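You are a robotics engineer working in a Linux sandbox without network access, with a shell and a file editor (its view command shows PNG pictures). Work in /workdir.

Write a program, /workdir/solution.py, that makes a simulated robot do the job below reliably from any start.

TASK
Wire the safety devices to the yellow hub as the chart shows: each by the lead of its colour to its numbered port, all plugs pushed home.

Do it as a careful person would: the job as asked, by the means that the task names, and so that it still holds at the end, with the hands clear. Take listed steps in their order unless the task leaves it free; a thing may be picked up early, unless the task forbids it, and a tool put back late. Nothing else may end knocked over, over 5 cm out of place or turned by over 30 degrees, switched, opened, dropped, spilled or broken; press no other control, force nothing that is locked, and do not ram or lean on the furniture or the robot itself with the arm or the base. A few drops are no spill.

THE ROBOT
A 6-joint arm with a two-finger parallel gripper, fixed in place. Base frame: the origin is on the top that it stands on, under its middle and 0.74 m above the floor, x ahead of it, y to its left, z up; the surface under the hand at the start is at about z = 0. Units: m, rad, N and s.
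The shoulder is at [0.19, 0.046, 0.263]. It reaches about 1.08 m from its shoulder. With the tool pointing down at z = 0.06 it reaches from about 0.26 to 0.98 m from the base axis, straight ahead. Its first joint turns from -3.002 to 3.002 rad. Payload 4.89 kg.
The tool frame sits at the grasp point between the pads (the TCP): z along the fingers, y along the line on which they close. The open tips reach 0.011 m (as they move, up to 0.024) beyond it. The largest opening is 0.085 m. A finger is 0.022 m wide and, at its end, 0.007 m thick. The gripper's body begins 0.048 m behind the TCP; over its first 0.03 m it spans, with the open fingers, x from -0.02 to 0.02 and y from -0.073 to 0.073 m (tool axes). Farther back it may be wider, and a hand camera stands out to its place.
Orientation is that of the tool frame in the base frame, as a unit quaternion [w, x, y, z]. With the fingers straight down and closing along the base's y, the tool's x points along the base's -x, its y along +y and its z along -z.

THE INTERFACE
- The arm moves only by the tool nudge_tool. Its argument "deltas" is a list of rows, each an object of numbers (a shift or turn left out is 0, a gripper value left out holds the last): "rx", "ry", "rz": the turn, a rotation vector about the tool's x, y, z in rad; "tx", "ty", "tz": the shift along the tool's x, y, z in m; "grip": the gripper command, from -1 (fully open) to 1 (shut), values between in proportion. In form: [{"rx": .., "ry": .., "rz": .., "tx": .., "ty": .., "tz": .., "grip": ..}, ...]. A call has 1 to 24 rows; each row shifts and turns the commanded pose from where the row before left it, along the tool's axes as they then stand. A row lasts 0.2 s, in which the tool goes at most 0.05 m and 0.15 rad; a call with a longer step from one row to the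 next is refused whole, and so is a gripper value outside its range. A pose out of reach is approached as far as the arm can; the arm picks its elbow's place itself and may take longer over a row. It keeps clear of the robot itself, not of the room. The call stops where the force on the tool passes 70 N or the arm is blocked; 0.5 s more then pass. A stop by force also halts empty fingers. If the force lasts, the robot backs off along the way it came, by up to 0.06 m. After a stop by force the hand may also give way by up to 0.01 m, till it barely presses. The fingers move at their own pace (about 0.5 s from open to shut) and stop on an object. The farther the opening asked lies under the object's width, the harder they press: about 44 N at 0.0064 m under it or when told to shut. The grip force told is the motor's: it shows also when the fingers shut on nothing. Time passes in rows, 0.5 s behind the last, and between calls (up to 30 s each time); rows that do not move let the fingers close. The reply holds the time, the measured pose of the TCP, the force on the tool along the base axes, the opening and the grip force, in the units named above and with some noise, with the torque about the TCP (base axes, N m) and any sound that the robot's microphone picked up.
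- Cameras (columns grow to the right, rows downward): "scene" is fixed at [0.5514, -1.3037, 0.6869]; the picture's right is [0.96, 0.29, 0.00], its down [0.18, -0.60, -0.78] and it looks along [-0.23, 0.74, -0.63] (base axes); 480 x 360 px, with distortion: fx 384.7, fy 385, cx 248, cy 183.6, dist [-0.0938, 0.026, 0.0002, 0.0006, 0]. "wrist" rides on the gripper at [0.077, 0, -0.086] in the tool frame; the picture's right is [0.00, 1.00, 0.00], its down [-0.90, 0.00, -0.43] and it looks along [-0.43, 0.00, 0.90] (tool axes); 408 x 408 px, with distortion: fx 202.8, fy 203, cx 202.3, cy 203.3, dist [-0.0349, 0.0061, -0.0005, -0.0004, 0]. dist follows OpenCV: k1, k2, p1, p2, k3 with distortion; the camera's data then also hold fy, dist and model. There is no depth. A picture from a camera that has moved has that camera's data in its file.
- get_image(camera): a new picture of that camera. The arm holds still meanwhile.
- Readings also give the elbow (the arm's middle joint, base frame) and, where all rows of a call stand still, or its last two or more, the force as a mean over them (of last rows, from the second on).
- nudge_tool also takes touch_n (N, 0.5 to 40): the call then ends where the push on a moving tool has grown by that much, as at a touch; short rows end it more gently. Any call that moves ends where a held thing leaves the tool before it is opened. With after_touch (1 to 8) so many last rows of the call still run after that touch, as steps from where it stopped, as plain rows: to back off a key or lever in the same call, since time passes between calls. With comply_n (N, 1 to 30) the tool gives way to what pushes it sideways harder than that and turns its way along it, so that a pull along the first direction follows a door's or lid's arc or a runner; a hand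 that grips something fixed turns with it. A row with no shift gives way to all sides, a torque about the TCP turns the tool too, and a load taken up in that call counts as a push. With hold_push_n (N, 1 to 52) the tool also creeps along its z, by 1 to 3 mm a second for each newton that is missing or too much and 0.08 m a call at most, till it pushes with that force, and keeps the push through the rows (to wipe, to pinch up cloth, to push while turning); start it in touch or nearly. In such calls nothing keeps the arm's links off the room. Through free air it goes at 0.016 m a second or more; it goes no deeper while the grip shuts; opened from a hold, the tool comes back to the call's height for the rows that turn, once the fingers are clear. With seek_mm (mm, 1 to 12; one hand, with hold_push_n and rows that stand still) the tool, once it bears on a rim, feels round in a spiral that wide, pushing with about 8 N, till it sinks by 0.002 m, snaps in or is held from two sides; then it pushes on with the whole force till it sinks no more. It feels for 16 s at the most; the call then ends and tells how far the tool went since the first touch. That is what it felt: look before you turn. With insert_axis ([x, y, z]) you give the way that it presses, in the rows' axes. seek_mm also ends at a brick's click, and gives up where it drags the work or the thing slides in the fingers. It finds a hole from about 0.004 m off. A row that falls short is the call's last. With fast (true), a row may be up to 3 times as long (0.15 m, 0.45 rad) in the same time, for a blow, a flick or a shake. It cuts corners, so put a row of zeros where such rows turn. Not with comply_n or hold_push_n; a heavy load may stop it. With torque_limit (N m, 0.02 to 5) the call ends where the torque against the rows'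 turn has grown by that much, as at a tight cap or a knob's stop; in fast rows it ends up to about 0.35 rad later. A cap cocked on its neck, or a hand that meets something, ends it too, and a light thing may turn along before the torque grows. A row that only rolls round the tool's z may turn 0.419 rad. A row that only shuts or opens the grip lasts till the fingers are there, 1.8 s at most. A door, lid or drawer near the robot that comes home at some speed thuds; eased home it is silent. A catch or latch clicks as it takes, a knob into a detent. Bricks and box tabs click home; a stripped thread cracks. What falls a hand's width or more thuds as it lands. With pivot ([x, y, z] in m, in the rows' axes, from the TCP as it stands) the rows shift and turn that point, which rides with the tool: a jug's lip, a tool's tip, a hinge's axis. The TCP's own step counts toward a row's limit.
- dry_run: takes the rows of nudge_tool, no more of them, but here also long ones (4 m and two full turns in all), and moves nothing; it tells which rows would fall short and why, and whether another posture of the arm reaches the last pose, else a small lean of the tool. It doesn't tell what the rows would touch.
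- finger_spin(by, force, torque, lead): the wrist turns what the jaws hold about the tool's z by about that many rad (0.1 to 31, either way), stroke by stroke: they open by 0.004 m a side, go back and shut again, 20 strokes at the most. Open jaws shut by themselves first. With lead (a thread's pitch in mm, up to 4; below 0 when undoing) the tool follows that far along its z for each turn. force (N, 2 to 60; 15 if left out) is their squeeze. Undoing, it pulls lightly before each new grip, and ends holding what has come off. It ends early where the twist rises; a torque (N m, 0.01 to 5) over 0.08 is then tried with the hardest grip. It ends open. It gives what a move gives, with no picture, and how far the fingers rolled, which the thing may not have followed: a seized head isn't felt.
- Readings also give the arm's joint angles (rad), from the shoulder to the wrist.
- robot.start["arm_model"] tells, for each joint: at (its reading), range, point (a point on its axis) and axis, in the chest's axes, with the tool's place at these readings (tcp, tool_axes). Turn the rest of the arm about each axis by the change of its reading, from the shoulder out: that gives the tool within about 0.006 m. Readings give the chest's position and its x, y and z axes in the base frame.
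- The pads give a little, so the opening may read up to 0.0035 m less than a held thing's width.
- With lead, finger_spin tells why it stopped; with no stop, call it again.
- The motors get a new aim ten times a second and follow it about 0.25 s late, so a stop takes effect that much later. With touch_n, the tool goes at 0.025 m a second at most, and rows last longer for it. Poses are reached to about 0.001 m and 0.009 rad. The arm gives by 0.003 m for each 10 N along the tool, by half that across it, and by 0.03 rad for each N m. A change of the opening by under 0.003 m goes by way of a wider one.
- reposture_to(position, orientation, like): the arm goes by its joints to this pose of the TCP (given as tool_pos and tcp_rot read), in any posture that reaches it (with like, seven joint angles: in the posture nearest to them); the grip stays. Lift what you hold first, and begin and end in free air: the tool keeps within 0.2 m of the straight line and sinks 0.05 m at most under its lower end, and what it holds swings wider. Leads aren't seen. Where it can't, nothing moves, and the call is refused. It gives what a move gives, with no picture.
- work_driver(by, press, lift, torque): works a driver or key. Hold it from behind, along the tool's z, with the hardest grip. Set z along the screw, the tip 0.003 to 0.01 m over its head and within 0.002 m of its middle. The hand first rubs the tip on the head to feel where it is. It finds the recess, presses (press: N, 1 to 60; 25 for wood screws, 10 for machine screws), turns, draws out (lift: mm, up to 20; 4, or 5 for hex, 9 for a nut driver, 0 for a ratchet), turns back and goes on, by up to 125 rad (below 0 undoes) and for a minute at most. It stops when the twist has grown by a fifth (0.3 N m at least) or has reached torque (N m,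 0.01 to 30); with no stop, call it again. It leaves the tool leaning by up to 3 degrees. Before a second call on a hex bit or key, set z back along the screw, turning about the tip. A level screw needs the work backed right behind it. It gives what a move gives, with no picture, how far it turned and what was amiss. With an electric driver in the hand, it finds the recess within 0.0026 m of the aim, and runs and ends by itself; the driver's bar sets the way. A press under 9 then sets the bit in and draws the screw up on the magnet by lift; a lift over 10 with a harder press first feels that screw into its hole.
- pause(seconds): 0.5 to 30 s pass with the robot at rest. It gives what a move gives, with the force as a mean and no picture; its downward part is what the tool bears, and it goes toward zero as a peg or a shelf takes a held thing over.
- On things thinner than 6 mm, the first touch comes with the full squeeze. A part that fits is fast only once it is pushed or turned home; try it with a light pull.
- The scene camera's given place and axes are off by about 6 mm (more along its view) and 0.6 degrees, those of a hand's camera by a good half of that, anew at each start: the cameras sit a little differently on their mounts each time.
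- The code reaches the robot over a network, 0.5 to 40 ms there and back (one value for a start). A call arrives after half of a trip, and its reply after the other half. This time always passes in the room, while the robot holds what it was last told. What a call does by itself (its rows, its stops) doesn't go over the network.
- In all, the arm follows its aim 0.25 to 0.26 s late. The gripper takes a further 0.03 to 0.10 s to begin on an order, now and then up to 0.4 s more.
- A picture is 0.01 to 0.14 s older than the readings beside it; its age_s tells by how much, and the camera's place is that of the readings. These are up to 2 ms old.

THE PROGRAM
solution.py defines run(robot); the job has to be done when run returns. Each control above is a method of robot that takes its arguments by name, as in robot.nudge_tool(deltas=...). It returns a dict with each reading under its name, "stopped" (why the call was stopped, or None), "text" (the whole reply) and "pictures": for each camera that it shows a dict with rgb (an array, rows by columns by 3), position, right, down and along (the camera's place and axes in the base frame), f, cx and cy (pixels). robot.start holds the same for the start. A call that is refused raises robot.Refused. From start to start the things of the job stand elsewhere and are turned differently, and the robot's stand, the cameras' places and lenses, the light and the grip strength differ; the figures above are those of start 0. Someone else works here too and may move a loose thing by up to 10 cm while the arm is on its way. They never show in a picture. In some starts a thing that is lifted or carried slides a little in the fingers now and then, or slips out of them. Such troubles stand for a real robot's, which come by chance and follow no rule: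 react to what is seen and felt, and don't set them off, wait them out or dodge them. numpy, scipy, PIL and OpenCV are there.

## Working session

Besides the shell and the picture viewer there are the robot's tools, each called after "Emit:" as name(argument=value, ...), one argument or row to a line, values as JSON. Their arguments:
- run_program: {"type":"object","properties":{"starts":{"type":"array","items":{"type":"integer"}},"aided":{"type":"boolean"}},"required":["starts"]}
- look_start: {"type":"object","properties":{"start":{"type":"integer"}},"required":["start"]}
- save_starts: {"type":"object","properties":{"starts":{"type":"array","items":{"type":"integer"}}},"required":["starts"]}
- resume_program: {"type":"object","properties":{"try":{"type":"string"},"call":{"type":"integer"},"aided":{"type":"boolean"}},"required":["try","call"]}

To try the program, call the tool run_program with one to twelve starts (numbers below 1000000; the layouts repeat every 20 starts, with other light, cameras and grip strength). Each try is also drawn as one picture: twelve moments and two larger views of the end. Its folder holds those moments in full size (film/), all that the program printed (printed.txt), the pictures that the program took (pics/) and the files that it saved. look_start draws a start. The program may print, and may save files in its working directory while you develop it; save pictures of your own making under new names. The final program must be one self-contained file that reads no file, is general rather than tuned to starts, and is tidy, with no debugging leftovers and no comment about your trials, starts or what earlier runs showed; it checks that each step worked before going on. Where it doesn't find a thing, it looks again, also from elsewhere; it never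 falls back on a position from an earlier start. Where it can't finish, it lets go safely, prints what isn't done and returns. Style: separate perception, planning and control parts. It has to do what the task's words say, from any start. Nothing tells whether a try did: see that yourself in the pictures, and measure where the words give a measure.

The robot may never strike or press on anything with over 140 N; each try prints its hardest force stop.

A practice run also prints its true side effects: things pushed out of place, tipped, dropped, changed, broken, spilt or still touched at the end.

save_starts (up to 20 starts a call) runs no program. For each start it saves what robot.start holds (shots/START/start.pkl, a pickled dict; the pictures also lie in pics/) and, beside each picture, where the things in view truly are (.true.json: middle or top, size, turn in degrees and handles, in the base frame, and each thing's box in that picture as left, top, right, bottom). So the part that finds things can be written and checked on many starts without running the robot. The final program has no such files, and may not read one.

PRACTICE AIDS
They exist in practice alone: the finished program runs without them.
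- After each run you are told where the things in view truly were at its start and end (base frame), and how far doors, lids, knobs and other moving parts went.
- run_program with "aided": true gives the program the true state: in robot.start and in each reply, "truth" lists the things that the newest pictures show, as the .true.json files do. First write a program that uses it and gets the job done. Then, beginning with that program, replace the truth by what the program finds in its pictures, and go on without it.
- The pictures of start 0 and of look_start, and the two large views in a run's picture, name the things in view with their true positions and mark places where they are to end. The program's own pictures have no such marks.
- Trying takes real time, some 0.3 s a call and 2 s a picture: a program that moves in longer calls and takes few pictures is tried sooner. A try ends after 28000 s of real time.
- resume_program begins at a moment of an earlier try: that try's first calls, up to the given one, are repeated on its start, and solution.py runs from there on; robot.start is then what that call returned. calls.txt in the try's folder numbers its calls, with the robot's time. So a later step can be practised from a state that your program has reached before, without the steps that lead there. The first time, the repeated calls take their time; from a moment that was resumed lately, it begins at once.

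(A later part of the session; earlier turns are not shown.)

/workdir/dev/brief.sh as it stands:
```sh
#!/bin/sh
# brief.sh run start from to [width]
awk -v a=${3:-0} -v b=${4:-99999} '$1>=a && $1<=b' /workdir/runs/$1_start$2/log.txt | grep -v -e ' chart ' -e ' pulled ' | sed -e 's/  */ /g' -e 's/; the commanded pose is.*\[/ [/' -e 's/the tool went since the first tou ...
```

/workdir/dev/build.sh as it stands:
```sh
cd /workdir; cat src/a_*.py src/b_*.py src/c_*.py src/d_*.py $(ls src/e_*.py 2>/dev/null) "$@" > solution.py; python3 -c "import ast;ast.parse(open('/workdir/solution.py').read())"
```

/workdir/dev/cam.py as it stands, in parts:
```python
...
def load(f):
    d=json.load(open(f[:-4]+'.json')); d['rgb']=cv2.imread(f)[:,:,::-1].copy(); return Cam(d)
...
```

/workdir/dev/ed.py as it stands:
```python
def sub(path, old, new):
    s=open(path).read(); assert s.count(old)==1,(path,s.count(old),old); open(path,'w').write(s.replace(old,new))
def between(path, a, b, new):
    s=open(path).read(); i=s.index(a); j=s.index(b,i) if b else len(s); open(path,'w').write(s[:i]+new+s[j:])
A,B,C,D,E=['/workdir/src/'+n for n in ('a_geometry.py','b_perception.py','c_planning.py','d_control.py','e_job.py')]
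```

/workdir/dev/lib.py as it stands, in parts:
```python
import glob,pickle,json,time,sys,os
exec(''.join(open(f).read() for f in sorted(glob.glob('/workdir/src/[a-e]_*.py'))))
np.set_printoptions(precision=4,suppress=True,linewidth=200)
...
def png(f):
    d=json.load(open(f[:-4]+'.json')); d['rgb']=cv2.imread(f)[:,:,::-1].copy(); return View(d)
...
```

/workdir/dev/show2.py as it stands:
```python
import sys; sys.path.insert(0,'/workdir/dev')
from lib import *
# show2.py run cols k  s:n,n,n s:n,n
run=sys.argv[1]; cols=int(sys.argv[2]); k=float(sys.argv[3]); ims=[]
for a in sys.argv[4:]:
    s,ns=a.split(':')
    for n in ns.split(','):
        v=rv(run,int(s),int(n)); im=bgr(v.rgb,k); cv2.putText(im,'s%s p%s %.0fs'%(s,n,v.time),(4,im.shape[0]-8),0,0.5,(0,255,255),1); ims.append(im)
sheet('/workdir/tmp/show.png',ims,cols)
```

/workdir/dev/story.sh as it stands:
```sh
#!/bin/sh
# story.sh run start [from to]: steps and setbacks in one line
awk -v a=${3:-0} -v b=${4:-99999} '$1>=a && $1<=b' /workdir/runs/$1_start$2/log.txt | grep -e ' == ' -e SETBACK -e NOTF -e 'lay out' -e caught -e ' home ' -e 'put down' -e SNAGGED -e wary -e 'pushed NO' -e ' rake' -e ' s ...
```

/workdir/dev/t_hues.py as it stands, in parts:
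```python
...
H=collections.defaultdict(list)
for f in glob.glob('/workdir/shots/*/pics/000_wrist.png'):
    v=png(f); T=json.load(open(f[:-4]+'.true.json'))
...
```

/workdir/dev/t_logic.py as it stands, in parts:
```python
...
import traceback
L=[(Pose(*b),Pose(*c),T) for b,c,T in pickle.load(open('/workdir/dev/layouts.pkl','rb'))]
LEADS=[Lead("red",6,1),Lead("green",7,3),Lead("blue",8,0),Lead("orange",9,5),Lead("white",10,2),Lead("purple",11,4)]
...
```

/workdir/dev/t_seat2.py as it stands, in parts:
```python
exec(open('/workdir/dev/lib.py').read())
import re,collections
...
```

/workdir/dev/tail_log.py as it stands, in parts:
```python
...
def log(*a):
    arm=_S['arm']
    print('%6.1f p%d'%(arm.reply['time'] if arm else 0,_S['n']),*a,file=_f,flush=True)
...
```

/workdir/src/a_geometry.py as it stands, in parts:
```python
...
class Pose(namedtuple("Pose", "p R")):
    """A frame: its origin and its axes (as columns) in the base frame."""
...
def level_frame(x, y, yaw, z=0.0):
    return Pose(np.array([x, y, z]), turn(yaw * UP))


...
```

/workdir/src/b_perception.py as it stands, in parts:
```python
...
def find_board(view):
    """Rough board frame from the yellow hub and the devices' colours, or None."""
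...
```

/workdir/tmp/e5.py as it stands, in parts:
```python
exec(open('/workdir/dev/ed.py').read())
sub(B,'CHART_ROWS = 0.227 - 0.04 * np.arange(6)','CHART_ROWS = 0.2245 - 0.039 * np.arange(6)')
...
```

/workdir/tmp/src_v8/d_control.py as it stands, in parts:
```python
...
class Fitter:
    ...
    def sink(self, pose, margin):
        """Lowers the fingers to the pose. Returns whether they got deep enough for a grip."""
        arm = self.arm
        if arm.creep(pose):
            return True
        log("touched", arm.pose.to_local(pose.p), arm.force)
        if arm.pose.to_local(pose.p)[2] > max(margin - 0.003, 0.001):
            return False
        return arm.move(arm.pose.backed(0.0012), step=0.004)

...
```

View /workdir/tmp/show.png

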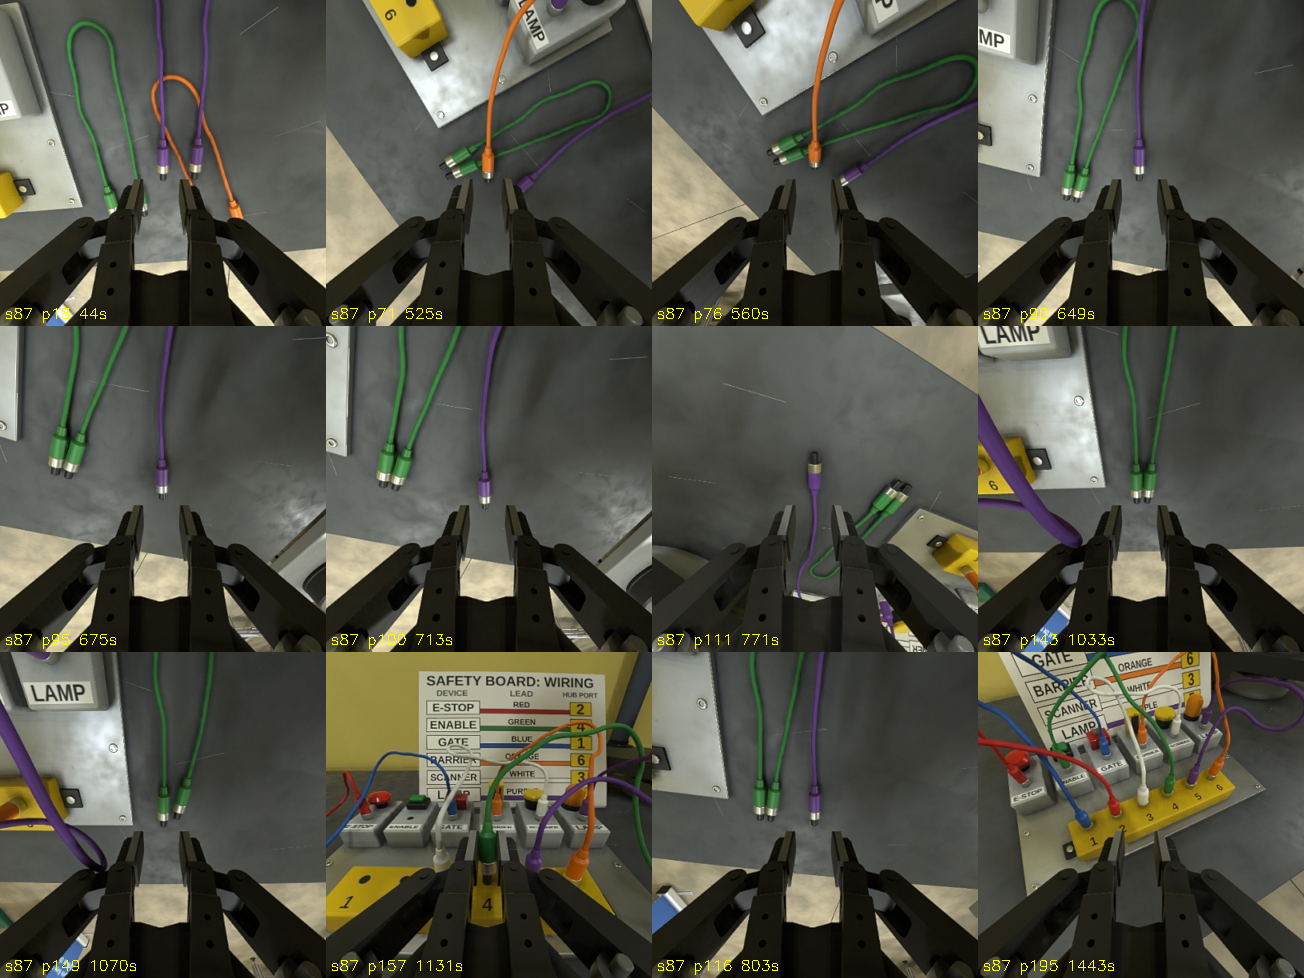

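```bash
cd /workdir; sh dev/brief.sh 035 87 626 832 150 | grep -v -e 'changed by'; grep ' board' runs/035_start87/log.txt; grep -h ' board' runs/035*/log.txt | awk '{print $6}' | tr '\n' ' '
```

```text
 626.0 p83 == purple [11]
 636.9 p85 see purple | -13 320 6 y15 s-0 q0.85 
 641.2 p87 see purple | -12 321 6 y15 s0 q0.83 
 649.3 p90 hov purple | -12 321 6 y15 s-0 q0.83 last 0.81
 654.0 p90 grasp 0.7 s95 r-0 m4.0 w29 off [0.1 1.3 2. ] [0.3 0. 0.5]
 662.5 p90 put down [0.0393 0.3596 0.0109]
 665.3 p90 == purple [11]
 669.2 p92 see purple | 34 354 6 y23 s-0 q0.85 
 673.2 p94 see purple | 34 354 6 y23 s0 q0.84 
 674.7 p95 hov purple | 34 354 7 y23 s0 q0.81 last 0.77
 679.6 p95 touched [0.0003 0.0001 0.001 ] [-0.4 0.3 0.3]
 679.6 p95 narrow
 683.6 p95 touched [0.0002 0.0007 0.0014] [-0.2 0.9 0.1]
 683.6 p95 rake
 689.4 p95 touched [-0.0005 0.0013 0.0012] [-0.8 -0.4 -1.1]
 696.2 p95 slid [-0.5 0. 0.4] [ 0.7 0.2 -0.9]
 697.2 p95 touched [-0.0005 0.0003 0.0011] [0.5 0.1 1.8]
 697.2 p95 grasp 1.6 s85 r7 m4.0 w29 off [-0.5 0.3 1.1] [0.5 0.1 1.8]
 697.2 p95 SETBACK the fingers did not get around the plug 
 698.9 p95 == purple [11]
 701.7 p97 see purple | 34 353 6 y23 s0 q0.80 
 706.1 p99 see purple | 34 354 6 y23 s0 q0.82 
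 713.4 p100 hov purple | 34 354 7 y23 s-0 q0.81 last 0.77
 718.2 p100 touched [-0.0012 -0.001 0.0011] [ 0.7 -0.4 0.5]
 718.2 p100 narrow
 722.3 p100 touched [0.0006 0.0005 0.0014] [ 0.5 -0.4 0.1]
 722.3 p100 rake
 728.1 p100 touched [0.0003 0.0001 0.0014] [-0.2 0.7 0.1]
 734.6 p100 slid [-0.5 1.6 1.3] [-0.8 -0.4 -0.2]
 735.6 p100 touched [-0.0006 0.0008 0.0016] [-0.1 0. 0. ]
 735.6 p100 grasp 2.1 s85 r7 m4.0 w29 off [-0.5 4.3 1.5] [-0.1 0. 0. ]
 735.6 p100 SETBACK the fingers did not get around the plug 
 737.3 p100 == purple [11]
 740.2 p102 see purple | 33 352 6 y23 s0 q0.75 
 744.3 p104 see purple | 33 352 7 y23 s-0 q0.74 
 749.3 p106 see purple | 33 352 7 y25 s0 q0.78 
 759.3 p108 see purple | 32 352 7 y23 s0 q0.86 
 771.3 p111 hov purple | 32 352 7 y23 s-0 q0.86 last 0.86
 775.8 p111 grasp 0.7 s95f r0 m5.0 w29 off [-0.9 0.4 0.1] [ 0.3 -1.4 0.7]
 776.7 p111 * [2.4, 1.2, 8.6]
 783.8 p111 put down [0.0397 0.3093 0.0101]
 786.4 p111 == purple [11]
 792.6 p113 see purple | 38 307 7 y9 s0 q0.84 
 796.3 p115 see purple | 38 307 7 y8 s0 q0.83 
 803.0 p116 hov purple | 38 307 6 y8 s0 q0.83 last 0.82
 807.9 p116 touched [-0.0001 -0.0001 -0.0002] [ 1.3 -0.4 0.4]
 808.8 p116 grasp 0.5 s85 r-0 m5.0 w29 off [-0. 0.1 0.8] [-0.4 0.3 -0.1]
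 826.1 p118 pushed OK [ -1.1 0.4 -13.2] 0.0142 
 829.9 p118 ease -0.1 [-0.2 -0.2 0.1] 0.1 [-0.3 -0.7 0.1]
 829.9 p118 firm -13.2 True
  13.1 p6 board [ 0.5675 -0.1542 -0.0011] 45.066621978623836 [ 0.0005  0.0007 -0.0012 -0.0053 -0.0007 -0.0048] 0.9666666666666667
-0.5098 -0.5107 -0.154 -0.1545 -0.1542 -0.5094 -0.1541 -0.1544 -0.5095 -0.1543 -0.51 -0.5096 
```

```bash
cd /workdir; python3 - <<'EOF'
import glob,re,collections
out=[]
for f in sorted(glob.glob('runs/02[57]_*/log.txt')+glob.glob('runs/03[25]_*/log.txt')):
    L=[l for l in open(f).read().splitlines() if 'changed by' not in l]
    for i,l in enumerate(L):
        if ' hov ' in l and i+1<len(L) and 'touched' in L[i+1]:
            z=[]; 
            for k in L[i+1:i+14]:
                m=re.search(r'touched \[\s*(\S+)\s+(\S+)\s+(\S+?)\s*\]',k)
                if m: z.append(round(float(m[3])*1000,1))
                g=re.search(r'grasp \S+ (s\S+ r\S+ m\S+ w\d+)',k)
                if g: break
            h=re.search(r'\| -?\d+ -?\d+ (-?\d+)',l)[1]
            nxt=[x for x in L[i+1:i+20] if 'SETBACK' in x or 'pushed' in x or 'put down' in x]
            out.append((z[0],z[1:],h,g[1] if g else '',re.sub(r'.*(SETBACK.{22}|pushed ..|put down).*',r'\1',nxt[0]) if nxt else ''))
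out.sort(key=lambda o:o[0]); print(len(out))
print(collections.Counter(o[4] for o in out if not o[1] and 'fingers did' not in o[4]))
for o in out:
    if o[1] and o[0]<5.5 or (not o[1] and o[0]>1.5): print(*o)
EOF
```

```text
146
Counter({'pushed OK': 61, 'pushed NO': 10, 'put down': 5, 'SETBACK the plug slipped out ': 1, 'SETBACK the plug did not come': 1, 'SETBACK the plug has turned b': 1})
1.0 [1.4, 1.2, 1.1] 7 s85 r7 m4.0 w29 SETBACK the fingers did not g
1.1 [1.3] 7 s85 r-7 m4.0 w29 pushed OK
1.1 [1.4, 1.4, 1.6] 7 s85 r7 m4.0 w29 SETBACK the fingers did not g
1.3 [15.2] 11 s55 r19 m4.0 w19 SETBACK the fingers did not g
1.6 [] 20 s65 r0 m8.0 w23 pushed OK
1.7 [1.2, 1.3] 19 s75 r-51 m4.0 w19 SETBACK the fingers did not g
1.8 [] 7 s85 r-0 m5.0 w19 pushed OK
1.9 [] 16 s65 r-0 m8.0 w29 pushed OK
2.1 [] 14 s75 r-0 m8.0 w29 pushed OK
2.3 [2.1] 7 s85 r-0 m5.0 w29 pushed OK
2.3 [8.9, 3.9] 7 s85 r-0 m5.0 w29 pushed OK
2.5 [2.2, 0.4] 7 s95 r-0 m4.0 w29 put down
2.7 [] 10 s85 r-0 m8.0 w29 pushed OK
2.7 [1.3] 13 s75 r-7 m5.0 w29 pushed OK
2.8 [] 7 s85 r-0 m5.0 w29 pushed OK
2.9 [] 16 s65 r-0 m5.0 w29 pushed OK
3.0 [0.9] 6 s105 r-0 m4.0 w29 put down
3.0 [] 13 s75 r-0 m8.0 w29 pushed NO
3.0 [3.8] 7 s85 r0 m5.0 w29 pushed OK
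3.1 [4.8] 6 s85 r0 m5.0 w29 pushed OK
3.1 [2.8, 2.1, 1.8] 6 s95 r-0 m5.0 w29 put down
3.1 [] 6 s85 r-0 m5.0 w29 pushed OK
3.3 [4.2, 4.2, 4.4] 14 s75 r7 m5.0 w29 SETBACK the fingers did not g
3.4 [4.0] 6 s85 r-0 m5.0 w29 pushed OK
3.5 [2.2, 0.0] 6 s85 r-0 m5.0 w29 pushed OK
3.5 [3.8] 7 s85 r-0 m5.0 w29 pushed OK
3.6 [3.1, 0.3] 7 s85 r-0 m5.0 w29 pushed OK
3.6 [2.7] 6 s85 r-0 m5.0 w29 SETBACK the plug slipped out 
3.7 [11.4] 20 s85 r19 m4.0 w19 SETBACK the fingers did not g
3.8 [] 15 s75 r0 m7.0 w29 SETBACK the plug did not come
3.8 [] 11 s85 r-0 m6.0 w29 pushed NO
3.9 [4.3, 1.6] 14 s65 r0 m5.0 w29 pushed OK
4.1 [] 9 s85 r0 m8.0 w29 pushed NO
4.2 [] 6 s85 r-0 m6.0 w29 pushed OK
4.2 [] 30 s65 r-12 m8.0 w29 pushed OK
4.3 [2.5, 2.7, 10.9, 10.9] 9 s85 r7 m5.0 w29 SETBACK the fingers did not g
4.4 [0.5] 13 s65 r14 m5.0 w23 pushed OK
4.5 [5.3, 5.2, 1.8] 12 s85 r7 m5.0 w29 pushed OK
4.7 [2.5, 2.5] 6 s85 r-0 m4.0 w23 pushed OK
4.8 [5.2, 4.7] 14 s85 r-0 m5.0 w29 SETBACK the fingers did not g
4.8 [5.3, 4.1] 15 s85 r-0 m6.0 w23 SETBACK the fingers did not g
4.9 [1.4, 0.6] 7 s85 r7 m4.0 w29 pushed OK
5.0 [5.5, 5.4, 3.0] 18 s65 r-0 m7.0 w29 SETBACK the fingers did not g
5.0 [5.0, 4.6] 14 s85 r0 m5.0 w29 SETBACK the fingers did not g
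5.1 [4.3] 18 s85 r-0 m8.0 w29 pushed OK
5.2 [5.5, 3.0, 1.9] 12 s85 r0 m5.0 w29 SETBACK the fingers did not g
5.2 [5.7, 5.4] 16 s65 r-7 m7.0 w29 SETBACK the fingers did not g
5.4 [7.0, 7.5] 16 s55 r-6 m8.0 w29 SETBACK the fingers did not g
5.4 [] 17 s75 r0 m8.0 w29 pushed OK
6.0 [] 7 s85 r0 m5.0 w29 pushed OK
6.1 [] 13 s85 r0 m6.0 w29 pushed OK
6.4 [] 7 s85 r-0 m5.0 w29 SETBACK the plug has turned b
7.2 [] 6 s85 r-0 m5.0 w29 pushed OK
7.4 [] 16 s75 r0 m11.0 w29 pushed OK
8.7 [] 14 s85 r-0 m5.0 w29 pushed NO
8.9 [] 19 s75 r0 m8.0 w23 pushed OK
10.4 [] 13 s85 r-0 m6.0 w29 pushed OK
15.1 [] 20 s65 r0 m8.0 w23 pushed OK
```

```bash
cd /workdir; python3 - <<'EOF'
exec(open('/workdir/dev/ed.py').read())
sub(D,'max(margin - 0.003, 0.001)','max(margin - 0.003, 0.0018)')
EOF
cat > dev/t_board.py <<'EOF'
exec(open('/workdir/dev/lib.py').read().replace("open(f).read() for f","open(f).read().replace('return level_frame(*best) if quality > 1.15 else None','return level_frame(*best),quality') for f"))
L=pickle.load(open('/workdir/dev/layouts.pkl','rb')); out=[]
for d in sorted(glob.glob('/workdir/shots/*')):
    s=int(d.split('/')[-1]); b0=Pose(*L[s%20][0]); b,q=find_board(png(d+'/pics/000_scene.png'))
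    out.append((round(q,2),s,round(np.linalg.norm((b.p-b0.p)[:2])*1e3),round(np.degrees(b.yaw-b0.yaw),1)))
print(len(out),sorted(out)[:6],max(o[2] for o in out),max(abs(o[3]) for o in out))
EOF
python3 dev/t_board.py; sh dev/build.sh dev/tail_log.py; rm -rf tmp/src_v9; cp -r src tmp/src_v9
```

```text
40 [(np.float32(1.92), 1006, 12, np.float64(0.2)), (np.float32(1.94), 1001, 44, np.float64(-2.9)), (np.float32(1.95), 2, 15, np.float64(-3.2)), (np.float32(1.97), 1000, 30, np.float64(-2.5)), (np.float32(1.97), 1002, 14, np.float64(-1.6)), (np.float32(1.97), 1012, 19, np.float64(1.9))] 44 3.2
```

Emit:
run_program(
  starts=[100,102,104,105,107,110,111,112,113,115,116,118],
)

```text
start 100: the program ran to its end; ended at 864 s after 450 calls; force stops 0; side effects: none; picture: runs/037_start100/film.png
truly, at the start (base frame, m): red lead middle [0.292, -0.932, 0.003]; red plug middle [0.406, -0.895, 0.007], turned 118.0 degrees; red plug middle [0.386, -0.858, 0.007], turned 118.0 degrees; green lead middle [0.288, -0.237, 0.003]; green plug middle [0.4, -0.264, 0.007], turned 78.0 degrees; green plug middle [0.408, -0.223, 0.007], turned 78.0 degrees; blue lead middle [0.101, -0.9, 0.003]; blue plug middle [0.215, -0.862, 0.007], turned 118.0 degrees; blue plug middle [0.195, -0.825, 0.007], turned 118.0 degrees; orange lead middle [0.302, -0.004, 0.003]; orange plug middle [0.392, -0.082, 0.007], turned 59.0 degrees; orange plug middle [0.414, -0.046, 0.007], turned 59.0 degrees; white lead middle [0.257, -0.74, 0.003]; white plug middle [0.371, -0.766, 0.007], turned 82.0 degrees; white plug middle [0.377, -0.724, 0.007], turned 82.0 degrees; purple lead middle [0.224, -0.161, 0.003]
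truly, at the end (base frame, m): red lead middle [0.236, -0.63, 0.154]; red plug middle [0.291, -0.57, 0.055], turned 35.0 degrees; red plug middle [0.179, -0.677, 0.055], turned 87.0 degrees; green lead middle [0.217, -0.544, 0.148]; green plug middle [0.291, -0.49, 0.055], turned 88.0 degrees; green plug middle [0.18, -0.61, 0.055], turned 133.0 degrees; blue lead middle [0.195, -0.618, 0.122]; blue plug middle [0.291, -0.61, 0.055], turned 1.0 degrees; blue plug middle [0.18, -0.543, 0.055], turned 90.0 degrees; orange lead middle [0.191, -0.394, 0.103]; orange plug middle [0.179, -0.476, 0.055], turned 91.0 degrees; orange plug middle [0.291, -0.41, 0.055], turned 47.0 degrees; white lead middle [0.195, -0.495, 0.124]; white plug middle [0.179, -0.409, 0.055], turned 43.0 degrees; white plug middle [0.29, -0.529, 0.055], turned 89.0 degrees; purple lead middle [0.209, -0.371, 0.087]

start 102: the program ran to its end; ended at 911 s after 478 calls; force stops 0; side effects: none; picture: runs/037_start102/film.png
truly, at the start (base frame, m): red lead middle [0.084, -0.941, 0.003]; red plug middle [0.203, -0.956, 0.007], turned 93.0 degrees; red plug middle [0.201, -0.914, 0.007], turned 93.0 degrees; green lead middle [0.231, -0.299, 0.007]; green plug middle [0.346, -0.337, 0.007], turned 85.0 degrees; green plug middle [0.35, -0.295, 0.007], turned 85.0 degrees; blue lead middle [0.243, -0.798, 0.003]; blue plug middle [0.351, -0.759, 0.007], turned 110.0 degrees; blue plug middle [0.337, -0.719, 0.007], turned 110.0 degrees; orange lead middle [0.188, -0.041, 0.003]; orange plug middle [0.304, -0.072, 0.007], turned 85.0 degrees; orange plug middle [0.307, -0.03, 0.007], turned 85.0 degrees; white lead middle [0.092, -0.737, 0.003]; white plug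 middle [0.195, -0.781, 0.007], turned 64.0 degrees; white plug middle [0.214, -0.744, 0.007], turned 64.0 degrees; purple lead middle [0.229, -0.156, 0.003]
truly, at the end (base frame, m): red lead middle [0.165, -0.614, 0.153]; red plug middle [0.242, -0.57, 0.055], turned 44.0 degrees; red plug middle [0.129, -0.677, 0.055], turned 88.0 degrees; green lead middle [0.16, -0.534, 0.146]; green plug middle [0.241, -0.49, 0.055], turned 93.0 degrees; green plug middle [0.129, -0.61, 0.055], turned 133.0 degrees; blue lead middle [0.161, -0.621, 0.145]; blue plug middle [0.242, -0.61, 0.055], turned 84.0 degrees; blue plug middle [0.129, -0.544, 0.055], turned 90.0 degrees; orange lead middle [0.151, -0.406, 0.143]; orange plug middle [0.129, -0.476, 0.055], turned 91.0 degrees; orange plug middle [0.241, -0.41, 0.055], turned 135.0 degrees; white lead middle [0.146, -0.494, 0.124]; white plug middle [0.129, -0.41, 0.055], turned 47.0 degrees; white plug middle [0.241, -0.53, 0.055], turned 91.0 degrees; purple lead middle [0.192, -0.383, 0.154]

start 104: the program ran to its end; ended at 982 s after 521 calls; force stops 0; side effects: none; picture: runs/037_start104/film.png
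truly, at the start (base frame, m): red lead middle [0.123, -0.878, 0.003]; red plug middle [0.21, -0.955, 0.007], turned 52.0 degrees; red plug middle [0.236, -0.922, 0.007], turned 52.0 degrees; green lead middle [0.135, -0.274, 0.003]; green plug middle [0.255, -0.262, 0.007], turned 109.0 degrees; green plug middle [0.242, -0.222, 0.007], turned 109.0 degrees; blue lead middle [0.282, -0.773, 0.003]; blue plug middle [0.392, -0.821, 0.007], turned 77.0 degrees; blue plug middle [0.402, -0.78, 0.007], turned 77.0 degrees; orange lead middle [0.212, -0.063, 0.005]; orange plug middle [0.322, -0.02, 0.007], turned -72.0 degrees; orange plug middle [0.311, -0.004, 0.009], turned -53.0 degrees; white lead middle [0.295, -0.727, 0.008]; white plug middle [0.409, -0.692, 0.007], turned 118.0 degrees; white plug middle [0.389, -0.655, 0.007], turned 118.0 degrees; purple lead middle [0.251, -0.155, 0.003]
truly, at the end (base frame, m): red lead middle [0.221, -0.617, 0.156]; red plug middle [0.292, -0.57, 0.055], turned 44.0 degrees; red plug middle [0.179, -0.677, 0.055], turned 90.0 degrees; green lead middle [0.21, -0.532, 0.144]; green plug middle [0.291, -0.49, 0.055], turned 89.0 degrees; green plug middle [0.179, -0.61, 0.055], turned 45.0 degrees; blue lead middle [0.222, -0.601, 0.16]; blue plug middle [0.292, -0.61, 0.055], turned 49.0 degrees; blue plug middle [0.18, -0.544, 0.055], turned 90.0 degrees; orange lead middle [0.189, -0.411, 0.123]; orange plug middle [0.179, -0.476, 0.055], turned -134.0 degrees; orange plug middle [0.291, -0.41, 0.055], turned 137.0 degrees; white lead middle [0.211, -0.484, 0.135]; white plug middle [0.179, -0.409, 0.055], turned 44.0 degrees; white plug middle [0.291, -0.53, 0.055], turned 90.0 degrees; purple lead middle [0.233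, -0.391, 0.155]

start 105: the program ran to its end; ended at 1037 s after 533 calls; force stops 0; side effects: none; picture: runs/037_start105/film.png
truly, at the start (base frame, m): red lead middle [0.73, -0.578, 0.003]; red plug middle [0.82, -0.499, 0.007], turned 141.0 degrees; red plug middle [0.788, -0.473, 0.007], turned 141.0 degrees; green lead middle [0.318, -0.036, 0.003]; green plug middle [0.41, 0.041, 0.007], turned 140.0 degrees; green plug middle [0.378, 0.068, 0.007], turned 140.0 degrees; blue lead middle [0.775, -0.44, 0.005]; blue plug middle [0.884, -0.39, 0.007], turned 124.0 degrees; blue plug middle [0.861, -0.356, 0.007], turned 128.0 degrees; orange lead middle [0.269, 0.108, 0.003]; orange plug middle [0.343, 0.202, 0.007], turned 152.0 degrees; orange plug middle [0.306, 0.222, 0.007], turned 152.0 degrees; white lead middle [0.788, -0.367, 0.003]; white plug middle [0.845, -0.26, 0.007], turned 163.0 degrees; white plug middle [0.804, -0.25, 0.007], turned 162.0 degrees; purple lead middle [0.37, 0.047, 0.004]
truly, at the end (base frame, m): red lead middle [0.591, -0.287, 0.156]; red plug middle [0.61, -0.196, 0.055], turned 95.0 degrees; red plug middle [0.607, -0.351, 0.055], turned 132.0 degrees; green lead middle [0.526, -0.228, 0.145]; green plug middle [0.553, -0.14, 0.055], turned 138.0 degrees; green plug middle [0.559, -0.304, 0.055], turned 136.0 degrees; blue lead middle [0.581, -0.288, 0.145]; blue plug middle [0.638, -0.224, 0.055], turned 88.0 degrees; blue plug middle [0.512, -0.256, 0.055], turned 138.0 degrees; orange lead middle [0.448, -0.14, 0.154]; orange plug middle [0.496, -0.083, 0.055], turned -40.0 degrees; orange plug middle [0.465, -0.209, 0.055], turned 135.0 degrees; white lead middle [0.49, -0.202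, 0.136]; white plug middle [0.417, -0.162, 0.055], turned 90.0 degrees; white plug middle [0.581, -0.168, 0.055], turned 137.0 degrees; purple lead middle [0.445, -0.102, 0.153]

start 107: the program ran to its end; ended at 904 s after 477 calls; force stops 0; side effects: none; picture: runs/037_start107/film.png
truly, at the start (base frame, m): red lead middle [0.84, -0.6, 0.003]; red plug middle [0.879, -0.487, 0.007], turned 171.0 degrees; red plug middle [0.838, -0.481, 0.007], turned 171.0 degrees; green lead middle [0.329, -0.021, 0.003]; green plug middle [0.424, 0.052, 0.007], turned 138.0 degrees; green plug middle [0.393, 0.081, 0.007], turned 138.0 degrees; blue lead middle [0.73, -0.43, 0.003]; blue plug middle [0.844, -0.392, 0.007], turned 118.0 degrees; blue plug middle [0.824, -0.355, 0.007], turned 118.0 degrees; orange lead middle [0.293, 0.087, 0.003]; orange plug middle [0.365, 0.183, 0.007], turned 153.0 degrees; white lead middle [0.607, -0.477, 0.004]; white plug middle [0.703, -0.405, 0.008], turned 136.0 degrees; white plug middle [0.672, -0.377, 0.007], turned 137.0 degrees; purple lead middle [0.226, 0.008, 0.005]; purple plug middle [0.33, 0.068, 0.008], turned 129.0 degrees
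truly, at the end (base frame, m): red lead middle [0.625, -0.281, 0.153]; red plug middle [0.61, -0.196, 0.055], turned 92.0 degrees; red plug middle [0.606, -0.352, 0.055], turned 133.0 degrees; green lead middle [0.527, -0.229, 0.145]; green plug middle [0.553, -0.14, 0.055], turned 134.0 degrees; green plug middle [0.559, -0.305, 0.055], turned 135.0 degrees; blue lead middle [0.577, -0.286, 0.15]; blue plug middle [0.638, -0.225, 0.055], turned 95.0 degrees; blue plug middle [0.512, -0.257, 0.055], turned 137.0 degrees; orange lead middle [0.456, -0.15, 0.151]; orange plug middle [0.464, -0.21, 0.055], turned 135.0 degrees; orange plug middle [0.496, -0.084, 0.055], turned 45.0 degrees; white lead middle [0.491, -0.211, 0.122]; white plug middle [0.417, -0.163, 0.055], turned 90.0 degrees; white plug middle [0.581, -0.168, 0.055], turned 136.0 degrees; purple lead middle [0.438, -0.131, 0.161]

start 110: the program ran to its end; ended at 873 s after 452 calls; force stops 0; side effects: none; picture: runs/037_start110/film.png
truly, at the start (base frame, m): red lead middle [0.196, -0.983, 0.003]; red plug middle [0.315, -0.988, 0.007], turned 98.0 degrees; red plug middle [0.31, -0.946, 0.007], turned 98.0 degrees; green lead middle [0.288, -0.335, 0.015]; green plug middle [0.402, -0.344, 0.007], turned 126.0 degrees; green plug middle [0.378, -0.311, 0.007], turned 127.0 degrees; blue lead middle [0.308, -0.786, 0.003]; blue plug middle [0.414, -0.736, 0.007], turned 119.0 degrees; blue plug middle [0.394, -0.699, 0.007], turned 119.0 degrees; orange lead middle [0.267, -0.097, 0.003]; orange plug middle [0.387, -0.096, 0.007], turned 101.0 degrees; orange plug middle [0.379, -0.055, 0.007], turned 101.0 degrees; white lead middle [0.125, -0.765, 0.003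]; white plug middle [0.229, -0.794, 0.007], turned 80.0 degrees; white plug middle [0.236, -0.753, 0.007], turned 80.0 degrees; purple lead middle [0.248, -0.191, 0.003]
truly, at the end (base frame, m): red lead middle [0.22, -0.618, 0.154]; red plug middle [0.292, -0.57, 0.055], turned 41.0 degrees; red plug middle [0.18, -0.678, 0.055], turned 71.0 degrees; green lead middle [0.224, -0.552, 0.149]; green plug middle [0.292, -0.49, 0.055], turned 89.0 degrees; green plug middle [0.18, -0.61, 0.055], turned 45.0 degrees; blue lead middle [0.213, -0.62, 0.142]; blue plug middle [0.292, -0.61, 0.055], turned 49.0 degrees; blue plug middle [0.18, -0.544, 0.055], turned 90.0 degrees; orange lead middle [0.195, -0.451, 0.096]; orange plug middle [0.292, -0.41, 0.055], turned 1.0 degrees; orange plug middle [0.18, -0.477, 0.055], turned 90.0 degrees; white lead middle [0.206, -0.462, 0.122]; white plug middle [0.18, -0.41, 0.055], turned 85.0 degrees; white plug middle [0.292, -0.53, 0.055], turned 90.0 degrees; purple lead middle [0.194, -0.424, 0.09]

start 111: the program ran to its end; ended at 2171 s after 1040 calls; force stops 1, the hardest at 96 N; side effects: none; picture: runs/037_start111/film.png
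truly, at the start (base frame, m): red lead middle [0.799, -0.392, 0.003]; red plug middle [0.881, -0.321, 0.007], turned 122.0 degrees; red plug middle [0.858, -0.286, 0.007], turned 122.0 degrees; green lead middle [0.443, -0.045, 0.021]; green plug middle [0.538, 0.015, 0.007], turned 137.0 degrees; green plug middle [0.507, 0.043, 0.007], turned 137.0 degrees; blue lead middle [0.727, -0.315, 0.003]; blue plug middle [0.823, -0.253, 0.007], turned 122.0 degrees; blue plug middle [0.801, -0.217, 0.007], turned 122.0 degrees; orange lead middle [0.265, 0.118, 0.003]; orange plug middle [0.333, 0.216, 0.007], turned 155.0 degrees; orange plug middle [0.295, 0.234, 0.007], turned 155.0 degrees; white lead middle [0.68, -0.43, 0.003]; white plug middle [0.784, -0.37, 0.007], turned 130.0 degrees; white plug middle [0.757, -0.338, 0.007], turned 130.0 degrees; purple lead middle [0.287, -0.034, 0.003]
truly, at the end (base frame, m): red lead middle [0.655, -0.299, 0.109]; red plug middle [0.61, -0.196, 0.055], turned 90.0 degrees; red plug middle [0.606, -0.352, 0.055], turned 135.0 degrees; green lead middle [0.541, -0.187, 0.099]; green plug middle [0.559, -0.304, 0.055], turned 90.0 degrees; green plug middle [0.553, -0.14, 0.055], turned 113.0 degrees; blue lead middle [0.601, -0.305, 0.094]; blue plug middle [0.638, -0.225, 0.055], turned 135.0 degrees; blue plug middle [0.512, -0.257, 0.055], turned 136.0 degrees; orange lead middle [0.487, -0.141, 0.102]; orange plug middle [0.464, -0.21, 0.055], turned 135.0 degrees; orange plug middle [0.496, -0.083, 0.055], turned -135.0 degrees; white lead middle [0.507, -0.2, 0.088]; white plug middle [0.416, -0.162, 0.055], turned 91.0 degrees; white plug middle [0.581, -0.168, 0.055], turned -37.0 degrees; purple lead middle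 [0.433, -0.126, 0.107]

start 112: the program ran to its end; ended at 976 s after 532 calls; force stops 0; side effects: none; picture: runs/037_start112/film.png
truly, at the start (base frame, m): red lead middle [0.222, -0.97, 0.003]; red plug middle [0.341, -0.982, 0.007], turned 95.0 degrees; red plug middle [0.338, -0.94, 0.007], turned 95.0 degrees; green lead middle [0.275, -0.245, 0.003]; green plug middle [0.38, -0.302, 0.007], turned 71.0 degrees; green plug middle [0.393, -0.262, 0.007], turned 71.0 degrees; blue lead middle [0.111, -0.835, 0.003]; blue plug middle [0.226, -0.871, 0.007], turned 83.0 degrees; blue plug middle [0.231, -0.83, 0.007], turned 83.0 degrees; orange lead middle [0.295, -0.083, 0.003]; orange plug middle [0.413, -0.107, 0.007], turned 88.0 degrees; orange plug middle [0.414, -0.065, 0.007], turned 88.0 degrees; white lead middle [0.312, -0.756, 0.003]; white plug middle [0.407, -0.703, 0.007], turned 113.0 degrees; white plug middle [0.391, -0.664, 0.007], turned 113.0 degrees; purple lead middle [0.246, -0.246, 0.006]
truly, at the end (base frame, m): red lead middle [0.228, -0.62, 0.154]; red plug middle [0.292, -0.57, 0.055], turned 41.0 degrees; red plug middle [0.179, -0.677, 0.055], turned 82.0 degrees; green lead middle [0.212, -0.535, 0.147]; green plug middle [0.291, -0.49, 0.055], turned 90.0 degrees; green plug middle [0.18, -0.61, 0.055], turned 90.0 degrees; blue lead middle [0.194, -0.617, 0.111]; blue plug middle [0.292, -0.61, 0.055], turned -29.0 degrees; blue plug middle [0.18, -0.544, 0.055], turned 90.0 degrees; orange lead middle [0.194, -0.406, 0.131]; orange plug middle [0.18, -0.476, 0.055], turned 91.0 degrees; orange plug middle [0.292, -0.41, 0.055], turned 135.0 degrees; white lead middle [0.198, -0.497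, 0.125]; white plug middle [0.179, -0.409, 0.055], turned 45.0 degrees; white plug middle [0.29, -0.529, 0.055], turned 88.0 degrees; purple lead middle [0.248, -0.376, 0.152]

start 113: the program ran to its end; ended at 884 s after 468 calls; force stops 0; side effects: none; picture: runs/037_start113/film.png
truly, at the start (base frame, m): red lead middle [0.947, 0.276, 0.003]; red plug middle [1.0, 0.384, 0.007], turned 164.0 degrees; red plug middle [0.959, 0.394, 0.007], turned 164.0 degrees; green lead middle [0.247, 0.131, 0.003]; green plug middle [0.25, 0.251, 0.007], turned -172.0 degrees; green plug middle [0.209, 0.245, 0.007], turned -172.0 degrees; blue lead middle [0.907, 0.194, 0.005]; blue plug middle [0.901, 0.312, 0.007], turned -168.0 degrees; blue plug middle [0.858, 0.307, 0.007], turned -164.0 degrees; orange lead middle [0.141, 0.279, 0.003]; orange plug middle [0.167, 0.397, 0.007], turned 177.0 degrees; orange plug middle [0.125, 0.398, 0.007], turned 177.0 degrees; white lead middle [0.817, 0.298, 0.003]; white plug middle [0.813, 0.418, 0.007], turned -168.0 degrees; white plug middle [0.772, 0.409, 0.007], turned -168.0 degrees; purple lead middle [0.227, 0.303, 0.005]
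truly, at the end (base frame, m): red lead middle [0.642, 0.243, 0.153]; red plug middle [0.57, 0.293, 0.055], turned 136.0 degrees; red plug middle [0.678, 0.18, 0.055], turned -179.0 degrees; green lead middle [0.53, 0.205, 0.139]; green plug middle [0.49, 0.292, 0.055], turned -177.0 degrees; green plug middle [0.611, 0.18, 0.055], turned 165.0 degrees; blue lead middle [0.61, 0.206, 0.149]; blue plug middle [0.61, 0.293, 0.055], turned 132.0 degrees; blue plug middle [0.544, 0.18, 0.055], turned -179.0 degrees; orange lead middle [0.407, 0.208, 0.15]; orange plug middle [0.477, 0.18, 0.055], turned -180.0 degrees; orange plug middle [0.41, 0.292, 0.055], turned 177.0 degrees; white lead middle [0.492, 0.201, 0.133]; white plug middle [0.41, 0.18, 0.055], turned 137.0 degrees; white plug middle [0.53, 0.292, 0.055], turned -176.0 degrees; purple lead middle [0.367, 0.276, 0.125]

start 115: the program ran to its end; ended at 1362 s after 692 calls; force stops 0; side effects: none; picture: runs/037_start115/film.png
truly, at the start (base frame, m): red lead middle [0.295, -0.844, 0.011]; red plug middle [0.412, -0.831, 0.007], turned 103.0 degrees; red plug middle [0.402, -0.79, 0.007], turned 103.0 degrees; green lead middle [0.282, -0.303, 0.008]; green plug middle [0.4, -0.332, 0.007], turned 91.0 degrees; green plug middle [0.4, -0.29, 0.007], turned 91.0 degrees; blue lead middle [0.089, -0.891, 0.003]; blue plug middle [0.209, -0.876, 0.007], turned 107.0 degrees; blue plug middle [0.196, -0.836, 0.007], turned 107.0 degrees; orange lead middle [0.282, -0.072, 0.003]; orange plug middle [0.391, -0.122, 0.007], turned 75.0 degrees; orange plug middle [0.402, -0.082, 0.007], turned 75.0 degrees; white lead middle [0.213, -0.778, 0.003]; white plug middle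 [0.32, -0.833, 0.007], turned 73.0 degrees; white plug middle [0.332, -0.792, 0.007], turned 73.0 degrees; purple lead middle [0.222, -0.247, 0.003]
truly, at the end (base frame, m): red lead middle [0.208, -0.578, 0.102]; red plug middle [0.18, -0.677, 0.055], turned -62.0 degrees; red plug middle [0.292, -0.57, 0.055], turned -27.0 degrees; green lead middle [0.207, -0.534, 0.126]; green plug middle [0.18, -0.611, 0.055], turned 17.0 degrees; green plug middle [0.292, -0.49, 0.055], turned 94.0 degrees; blue lead middle [0.19, -0.608, 0.091]; blue plug middle [0.291, -0.61, 0.055], turned -46.0 degrees; blue plug middle [0.18, -0.544, 0.055], turned 91.0 degrees; orange lead middle [0.191, -0.399, 0.105]; orange plug middle [0.18, -0.476, 0.055], turned 90.0 degrees; orange plug middle [0.292, -0.41, 0.055], turned 76.0 degrees; white lead middle [0.196, -0.501, 0.116]; white plug middle [0.18, -0.409, 0.055], turned 46.0 degrees; white plug middle [0.291, -0.53, 0.055], turned 90.0 degrees; purple lead middle [0.215, -0.45, 0.121]

start 116: the program ran to its end; ended at 1125 s after 585 calls; force stops 0; side effects: none; picture: runs/037_start116/film.png
truly, at the start (base frame, m): red lead middle [0.192, -0.959, 0.003]; red plug middle [0.308, -0.984, 0.007], turned 88.0 degrees; red plug middle [0.31, -0.942, 0.007], turned 88.0 degrees; green lead middle [0.296, -0.261, 0.004]; green plug middle [0.385, -0.34, 0.007], turned 56.0 degrees; green plug middle [0.408, -0.305, 0.007], turned 56.0 degrees; blue lead middle [0.269, -0.84, 0.003]; blue plug middle [0.388, -0.853, 0.007], turned 94.0 degrees; blue plug middle [0.385, -0.811, 0.007], turned 94.0 degrees; orange lead middle [0.299, -0.137, 0.003]; orange plug middle [0.413, -0.101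, 0.007], turned 117.0 degrees; orange plug middle [0.394, -0.064, 0.007], turned 117.0 degrees; white lead middle [0.147, -0.821, 0.004]; white plug middle [0.266, -0.807, 0.008], turned 106.0 degrees; white plug middle [0.254, -0.767, 0.007], turned 107.0 degrees; purple lead middle [0.294, -0.262, 0.008]
truly, at the end (base frame, m): red lead middle [0.193, -0.601, 0.141]; red plug middle [0.18, -0.677, 0.055], turned 90.0 degrees; red plug middle [0.292, -0.57, 0.055], turned 115.0 degrees; green lead middle [0.206, -0.534, 0.147]; green plug middle [0.29, -0.49, 0.055], turned 93.0 degrees; green plug middle [0.179, -0.609, 0.055], turned 134.0 degrees; blue lead middle [0.202, -0.617, 0.142]; blue plug middle [0.292, -0.61, 0.055], turned 64.0 degrees; blue plug middle [0.179, -0.544, 0.055], turned 90.0 degrees; orange lead middle [0.199, -0.403, 0.136]; orange plug middle [0.18, -0.476, 0.055], turned 90.0 degrees; orange plug middle [0.292, -0.41, 0.055], turned 134.0 degrees; white lead middle [0.198, -0.494, 0.126]; white plug middle [0.179, -0.409, 0.055], turned 93.0 degrees; white plug middle [0.291, -0.529, 0.055], turned 90.0 degrees; purple lead middle [0.255, -0.37, 0.143]

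start 118: the program ran to its end; ended at 1354 s after 670 calls; force stops 0; side effects: none; picture: runs/037_start118/film.png
truly, at the start (base frame, m): red lead middle [0.254, -0.957, 0.003]; red plug middle [0.373, -0.965, 0.007], turned 96.0 degrees; red plug middle [0.369, -0.924, 0.007], turned 96.0 degrees; green lead middle [0.084, -0.277, 0.003]; green plug middle [0.204, -0.274, 0.007], turned 101.0 degrees; green plug middle [0.196, -0.233, 0.007], turned 101.0 degrees; blue lead middle [0.137, -0.865, 0.003]; blue plug middle [0.255, -0.884, 0.007], turned 89.0 degrees; blue plug middle [0.255, -0.842, 0.007], turned 89.0 degrees; orange lead middle [0.155, -0.095, 0.003]; orange plug middle [0.274, -0.08, 0.007], turned 107.0 degrees; orange plug middle [0.261, -0.04, 0.007], turned 107.0 degrees; white lead middle [0.304, -0.744, 0.003]; white plug middle [0.422, -0.745, 0.007], turned 97.0 degrees; white plug middle [0.418, -0.703, 0.007], turned 97.0 degrees; purple lead middle [0.266, -0.158, 0.003]
truly, at the end (base frame, m): red lead middle [0.239, -0.634, 0.153]; red plug middle [0.291, -0.57, 0.055], turned 31.0 degrees; red plug middle [0.179, -0.677, 0.055], turned 77.0 degrees; green lead middle [0.197, -0.53, 0.12]; green plug middle [0.291, -0.49, 0.055], turned 90.0 degrees; green plug middle [0.179, -0.61, 0.055], turned 90.0 degrees; blue lead middle [0.194, -0.618, 0.131]; blue plug middle [0.291, -0.61, 0.055], turned 40.0 degrees; blue plug middle [0.178, -0.543, 0.055], turned 90.0 degrees; orange lead middle [0.204, -0.424, 0.116]; orange plug middle [0.29, -0.41, 0.055], turned 2.0 degrees; orange plug middle [0.179, -0.476, 0.055], turned 90.0 degrees; white lead middle [0.195, -0.497, 0.116]; white plug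 middle [0.178, -0.41, 0.055], turned 48.0 degrees; white plug middle [0.291, -0.529, 0.055], turned 89.0 degrees; purple lead middle [0.184, -0.419, 0.103]
```

```bash
cd /workdir; ls -d runs/03[6-9]* | head -20 | tr '\n' ' '; echo; for s in 100 102 104 105 107 110 111 112 113 115 116 118; do echo "s$s: $(grep 'seat purple' runs/037_start$s/log.txt | tail -2 | awk '{printf "%s:%s/%s ", $5,$7,$8}') $(cat runs/037_start$s/printed.txt)"; done; sh dev/story.sh 037 111; grep -n '70 N' runs/037_start111/log.txt | cut -c1-200
```

```text
runs/037_start100 runs/037_start102 runs/037_start104 runs/037_start105 runs/037_start107 runs/037_start110 runs/037_start111 runs/037_start112 runs/037_start113 runs/037_start115 runs/037_start116 runs/037_start118 
s100: 11:0.78/0.5 4:0.82/-0.5  
s102: 11:0.85/0.5 4:0.8/0.5  
s104: 11:0.86/0.0 4:0.88/0.5  
s105: 11:0.88/0.0 4:0.89/-0.5  
s107: 11:0.87/0.0 4:0.85/0.0  
s110: 11:0.88/0.0 4:0.76/-0.5  
s111: 11:0.89/0.5 4:0.8/1.0  
s112: 11:0.88/1.0 4:0.81/0.0  
s113: 11:0.88/0.0 4:0.85/-0.5  
s115: 11:0.82/0.5 4:0.83/1.0  
s116: 11:0.81/0.5 4:0.8/0.0  
s118: 11:0.88/1.0 4:0.78/2.0  
31p11 purple [];109p21 orange [];184p31 white [];207p36 rake;233p38 white [2];307p46 orange [9];355p53 purple [11];418p60 NO;421p62 sweep;449p62 NO;457p62 seated plug was not gripped 0.0038;509p68 caught 3;529p69 notthere;586p79 notthere;640p88 caught 3;651p88 caught 3;688p90 moved;760p104 notthere;761p104 NOTFOUND;790p107 lay out again;817p107 seated plug was not gripped 0.0176;909p115 plug did not come up with fingers;975p122 moved;1068p133 no slide;1068p133 no slide;1068p133 blocked;1170p148 wary 6;1173p148 caught 2;1180p148 caught 2;1187p148 caught 2;1194p148 caught 1;1200p148 caught 1;1206p148 caught 1;1211p148 caught 2;1217p148 caught 2;1225p148 caught 2;1232p148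 caught 1;1238p148 caught 1;1262p150 red [];1267p150 caught 2;1270p150 caught 1;1273p150 caught 1;1276p150 caught 1;1280p150 70N;1285p150 caught 2;1288p150 caught 1;1295p150 caught 2;1299p150 caught 1;1386p163 seat white 2 True 0.39 2.5;1386p163 seat orange 5 True 0.45 1.0;1386p163 blue [];1483p173 green [];1528p180 NO;1530p182 sweep;1571p185 green [3];1649p193 blue [8];1697p200 red [6];1760p210 white [10];1866p227 wary 6;1887p229 orange [9];1931p234 slip;2035p244 home 10 2.0 -1.2;2096p247 home 10 5.0 -1.3;2127p247 home 9 7.0 -0.1;
```

```bash
cd /workdir; sh dev/brief.sh 037 111 355 530 150 | grep -v -e 'changed by' -e ' seat .*True 0.[6-9].* -\?[01]\.[05]$' -e ' ease'; python3 dev/show2.py 037 4 0.8 111:58,60,62,64,68,69,106,148,149,162,226,249
```

```text
 355.2 p53 == purple [11]
 369.9 p55 see purple | -29 223 6 y-10 s-0 q0.80 
 374.4 p57 see purple | -30 224 10 y-7 s-7 q0.75 
 381.3 p58 hov purple | -30 223 9 y-9 s-3 q0.74 last 0.79
 386.0 p58 touched [0.0002 0.0003 0.0049] [0.2 0.9 0.5]
 386.0 p58 narrow
 390.1 p58 grasp 1.7 s85 r7 m5.0 w19 off [ 1. -0.1 1.2] [ 0.2 -0.6 -0.6]
 418.6 p60 * [-0.9, 2.0, 8.1]
 418.6 p60 pushed NO [ 2.2 3. -2.5] 0.0143 [' [-0.0011, 0.0036, -0.0025]']
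 421.0 p62 sweep
 449.8 p62 * [-0.4, 3.1, 5.8]
 449.8 p62 pushed NO [ 5.5 -1.2 -6.3] 0.0143 [' [0.0045, 0.0035, -0.0039]']
 452.1 p62 * [0.7, 6.9, 13.9]
 453.8 p62 firm -10.7 False
 457.4 p62 SETBACK the seated plug was not gripped 0.0038
 472.7 p65 == purple [11]
 493.2 p67 see purple | -72 107 38 y79 s80 q0.78 
 509.3 p68 caught 3 [-0.2 0.7 -0.1] [0.0, 0.0, 0.02]
 512.2 p68 free wide
 529.3 p69 see purple | -70 108 42 y67 s83 q0.41 
 529.3 p69 SETBACK the plug is not where it seemed to be 
```

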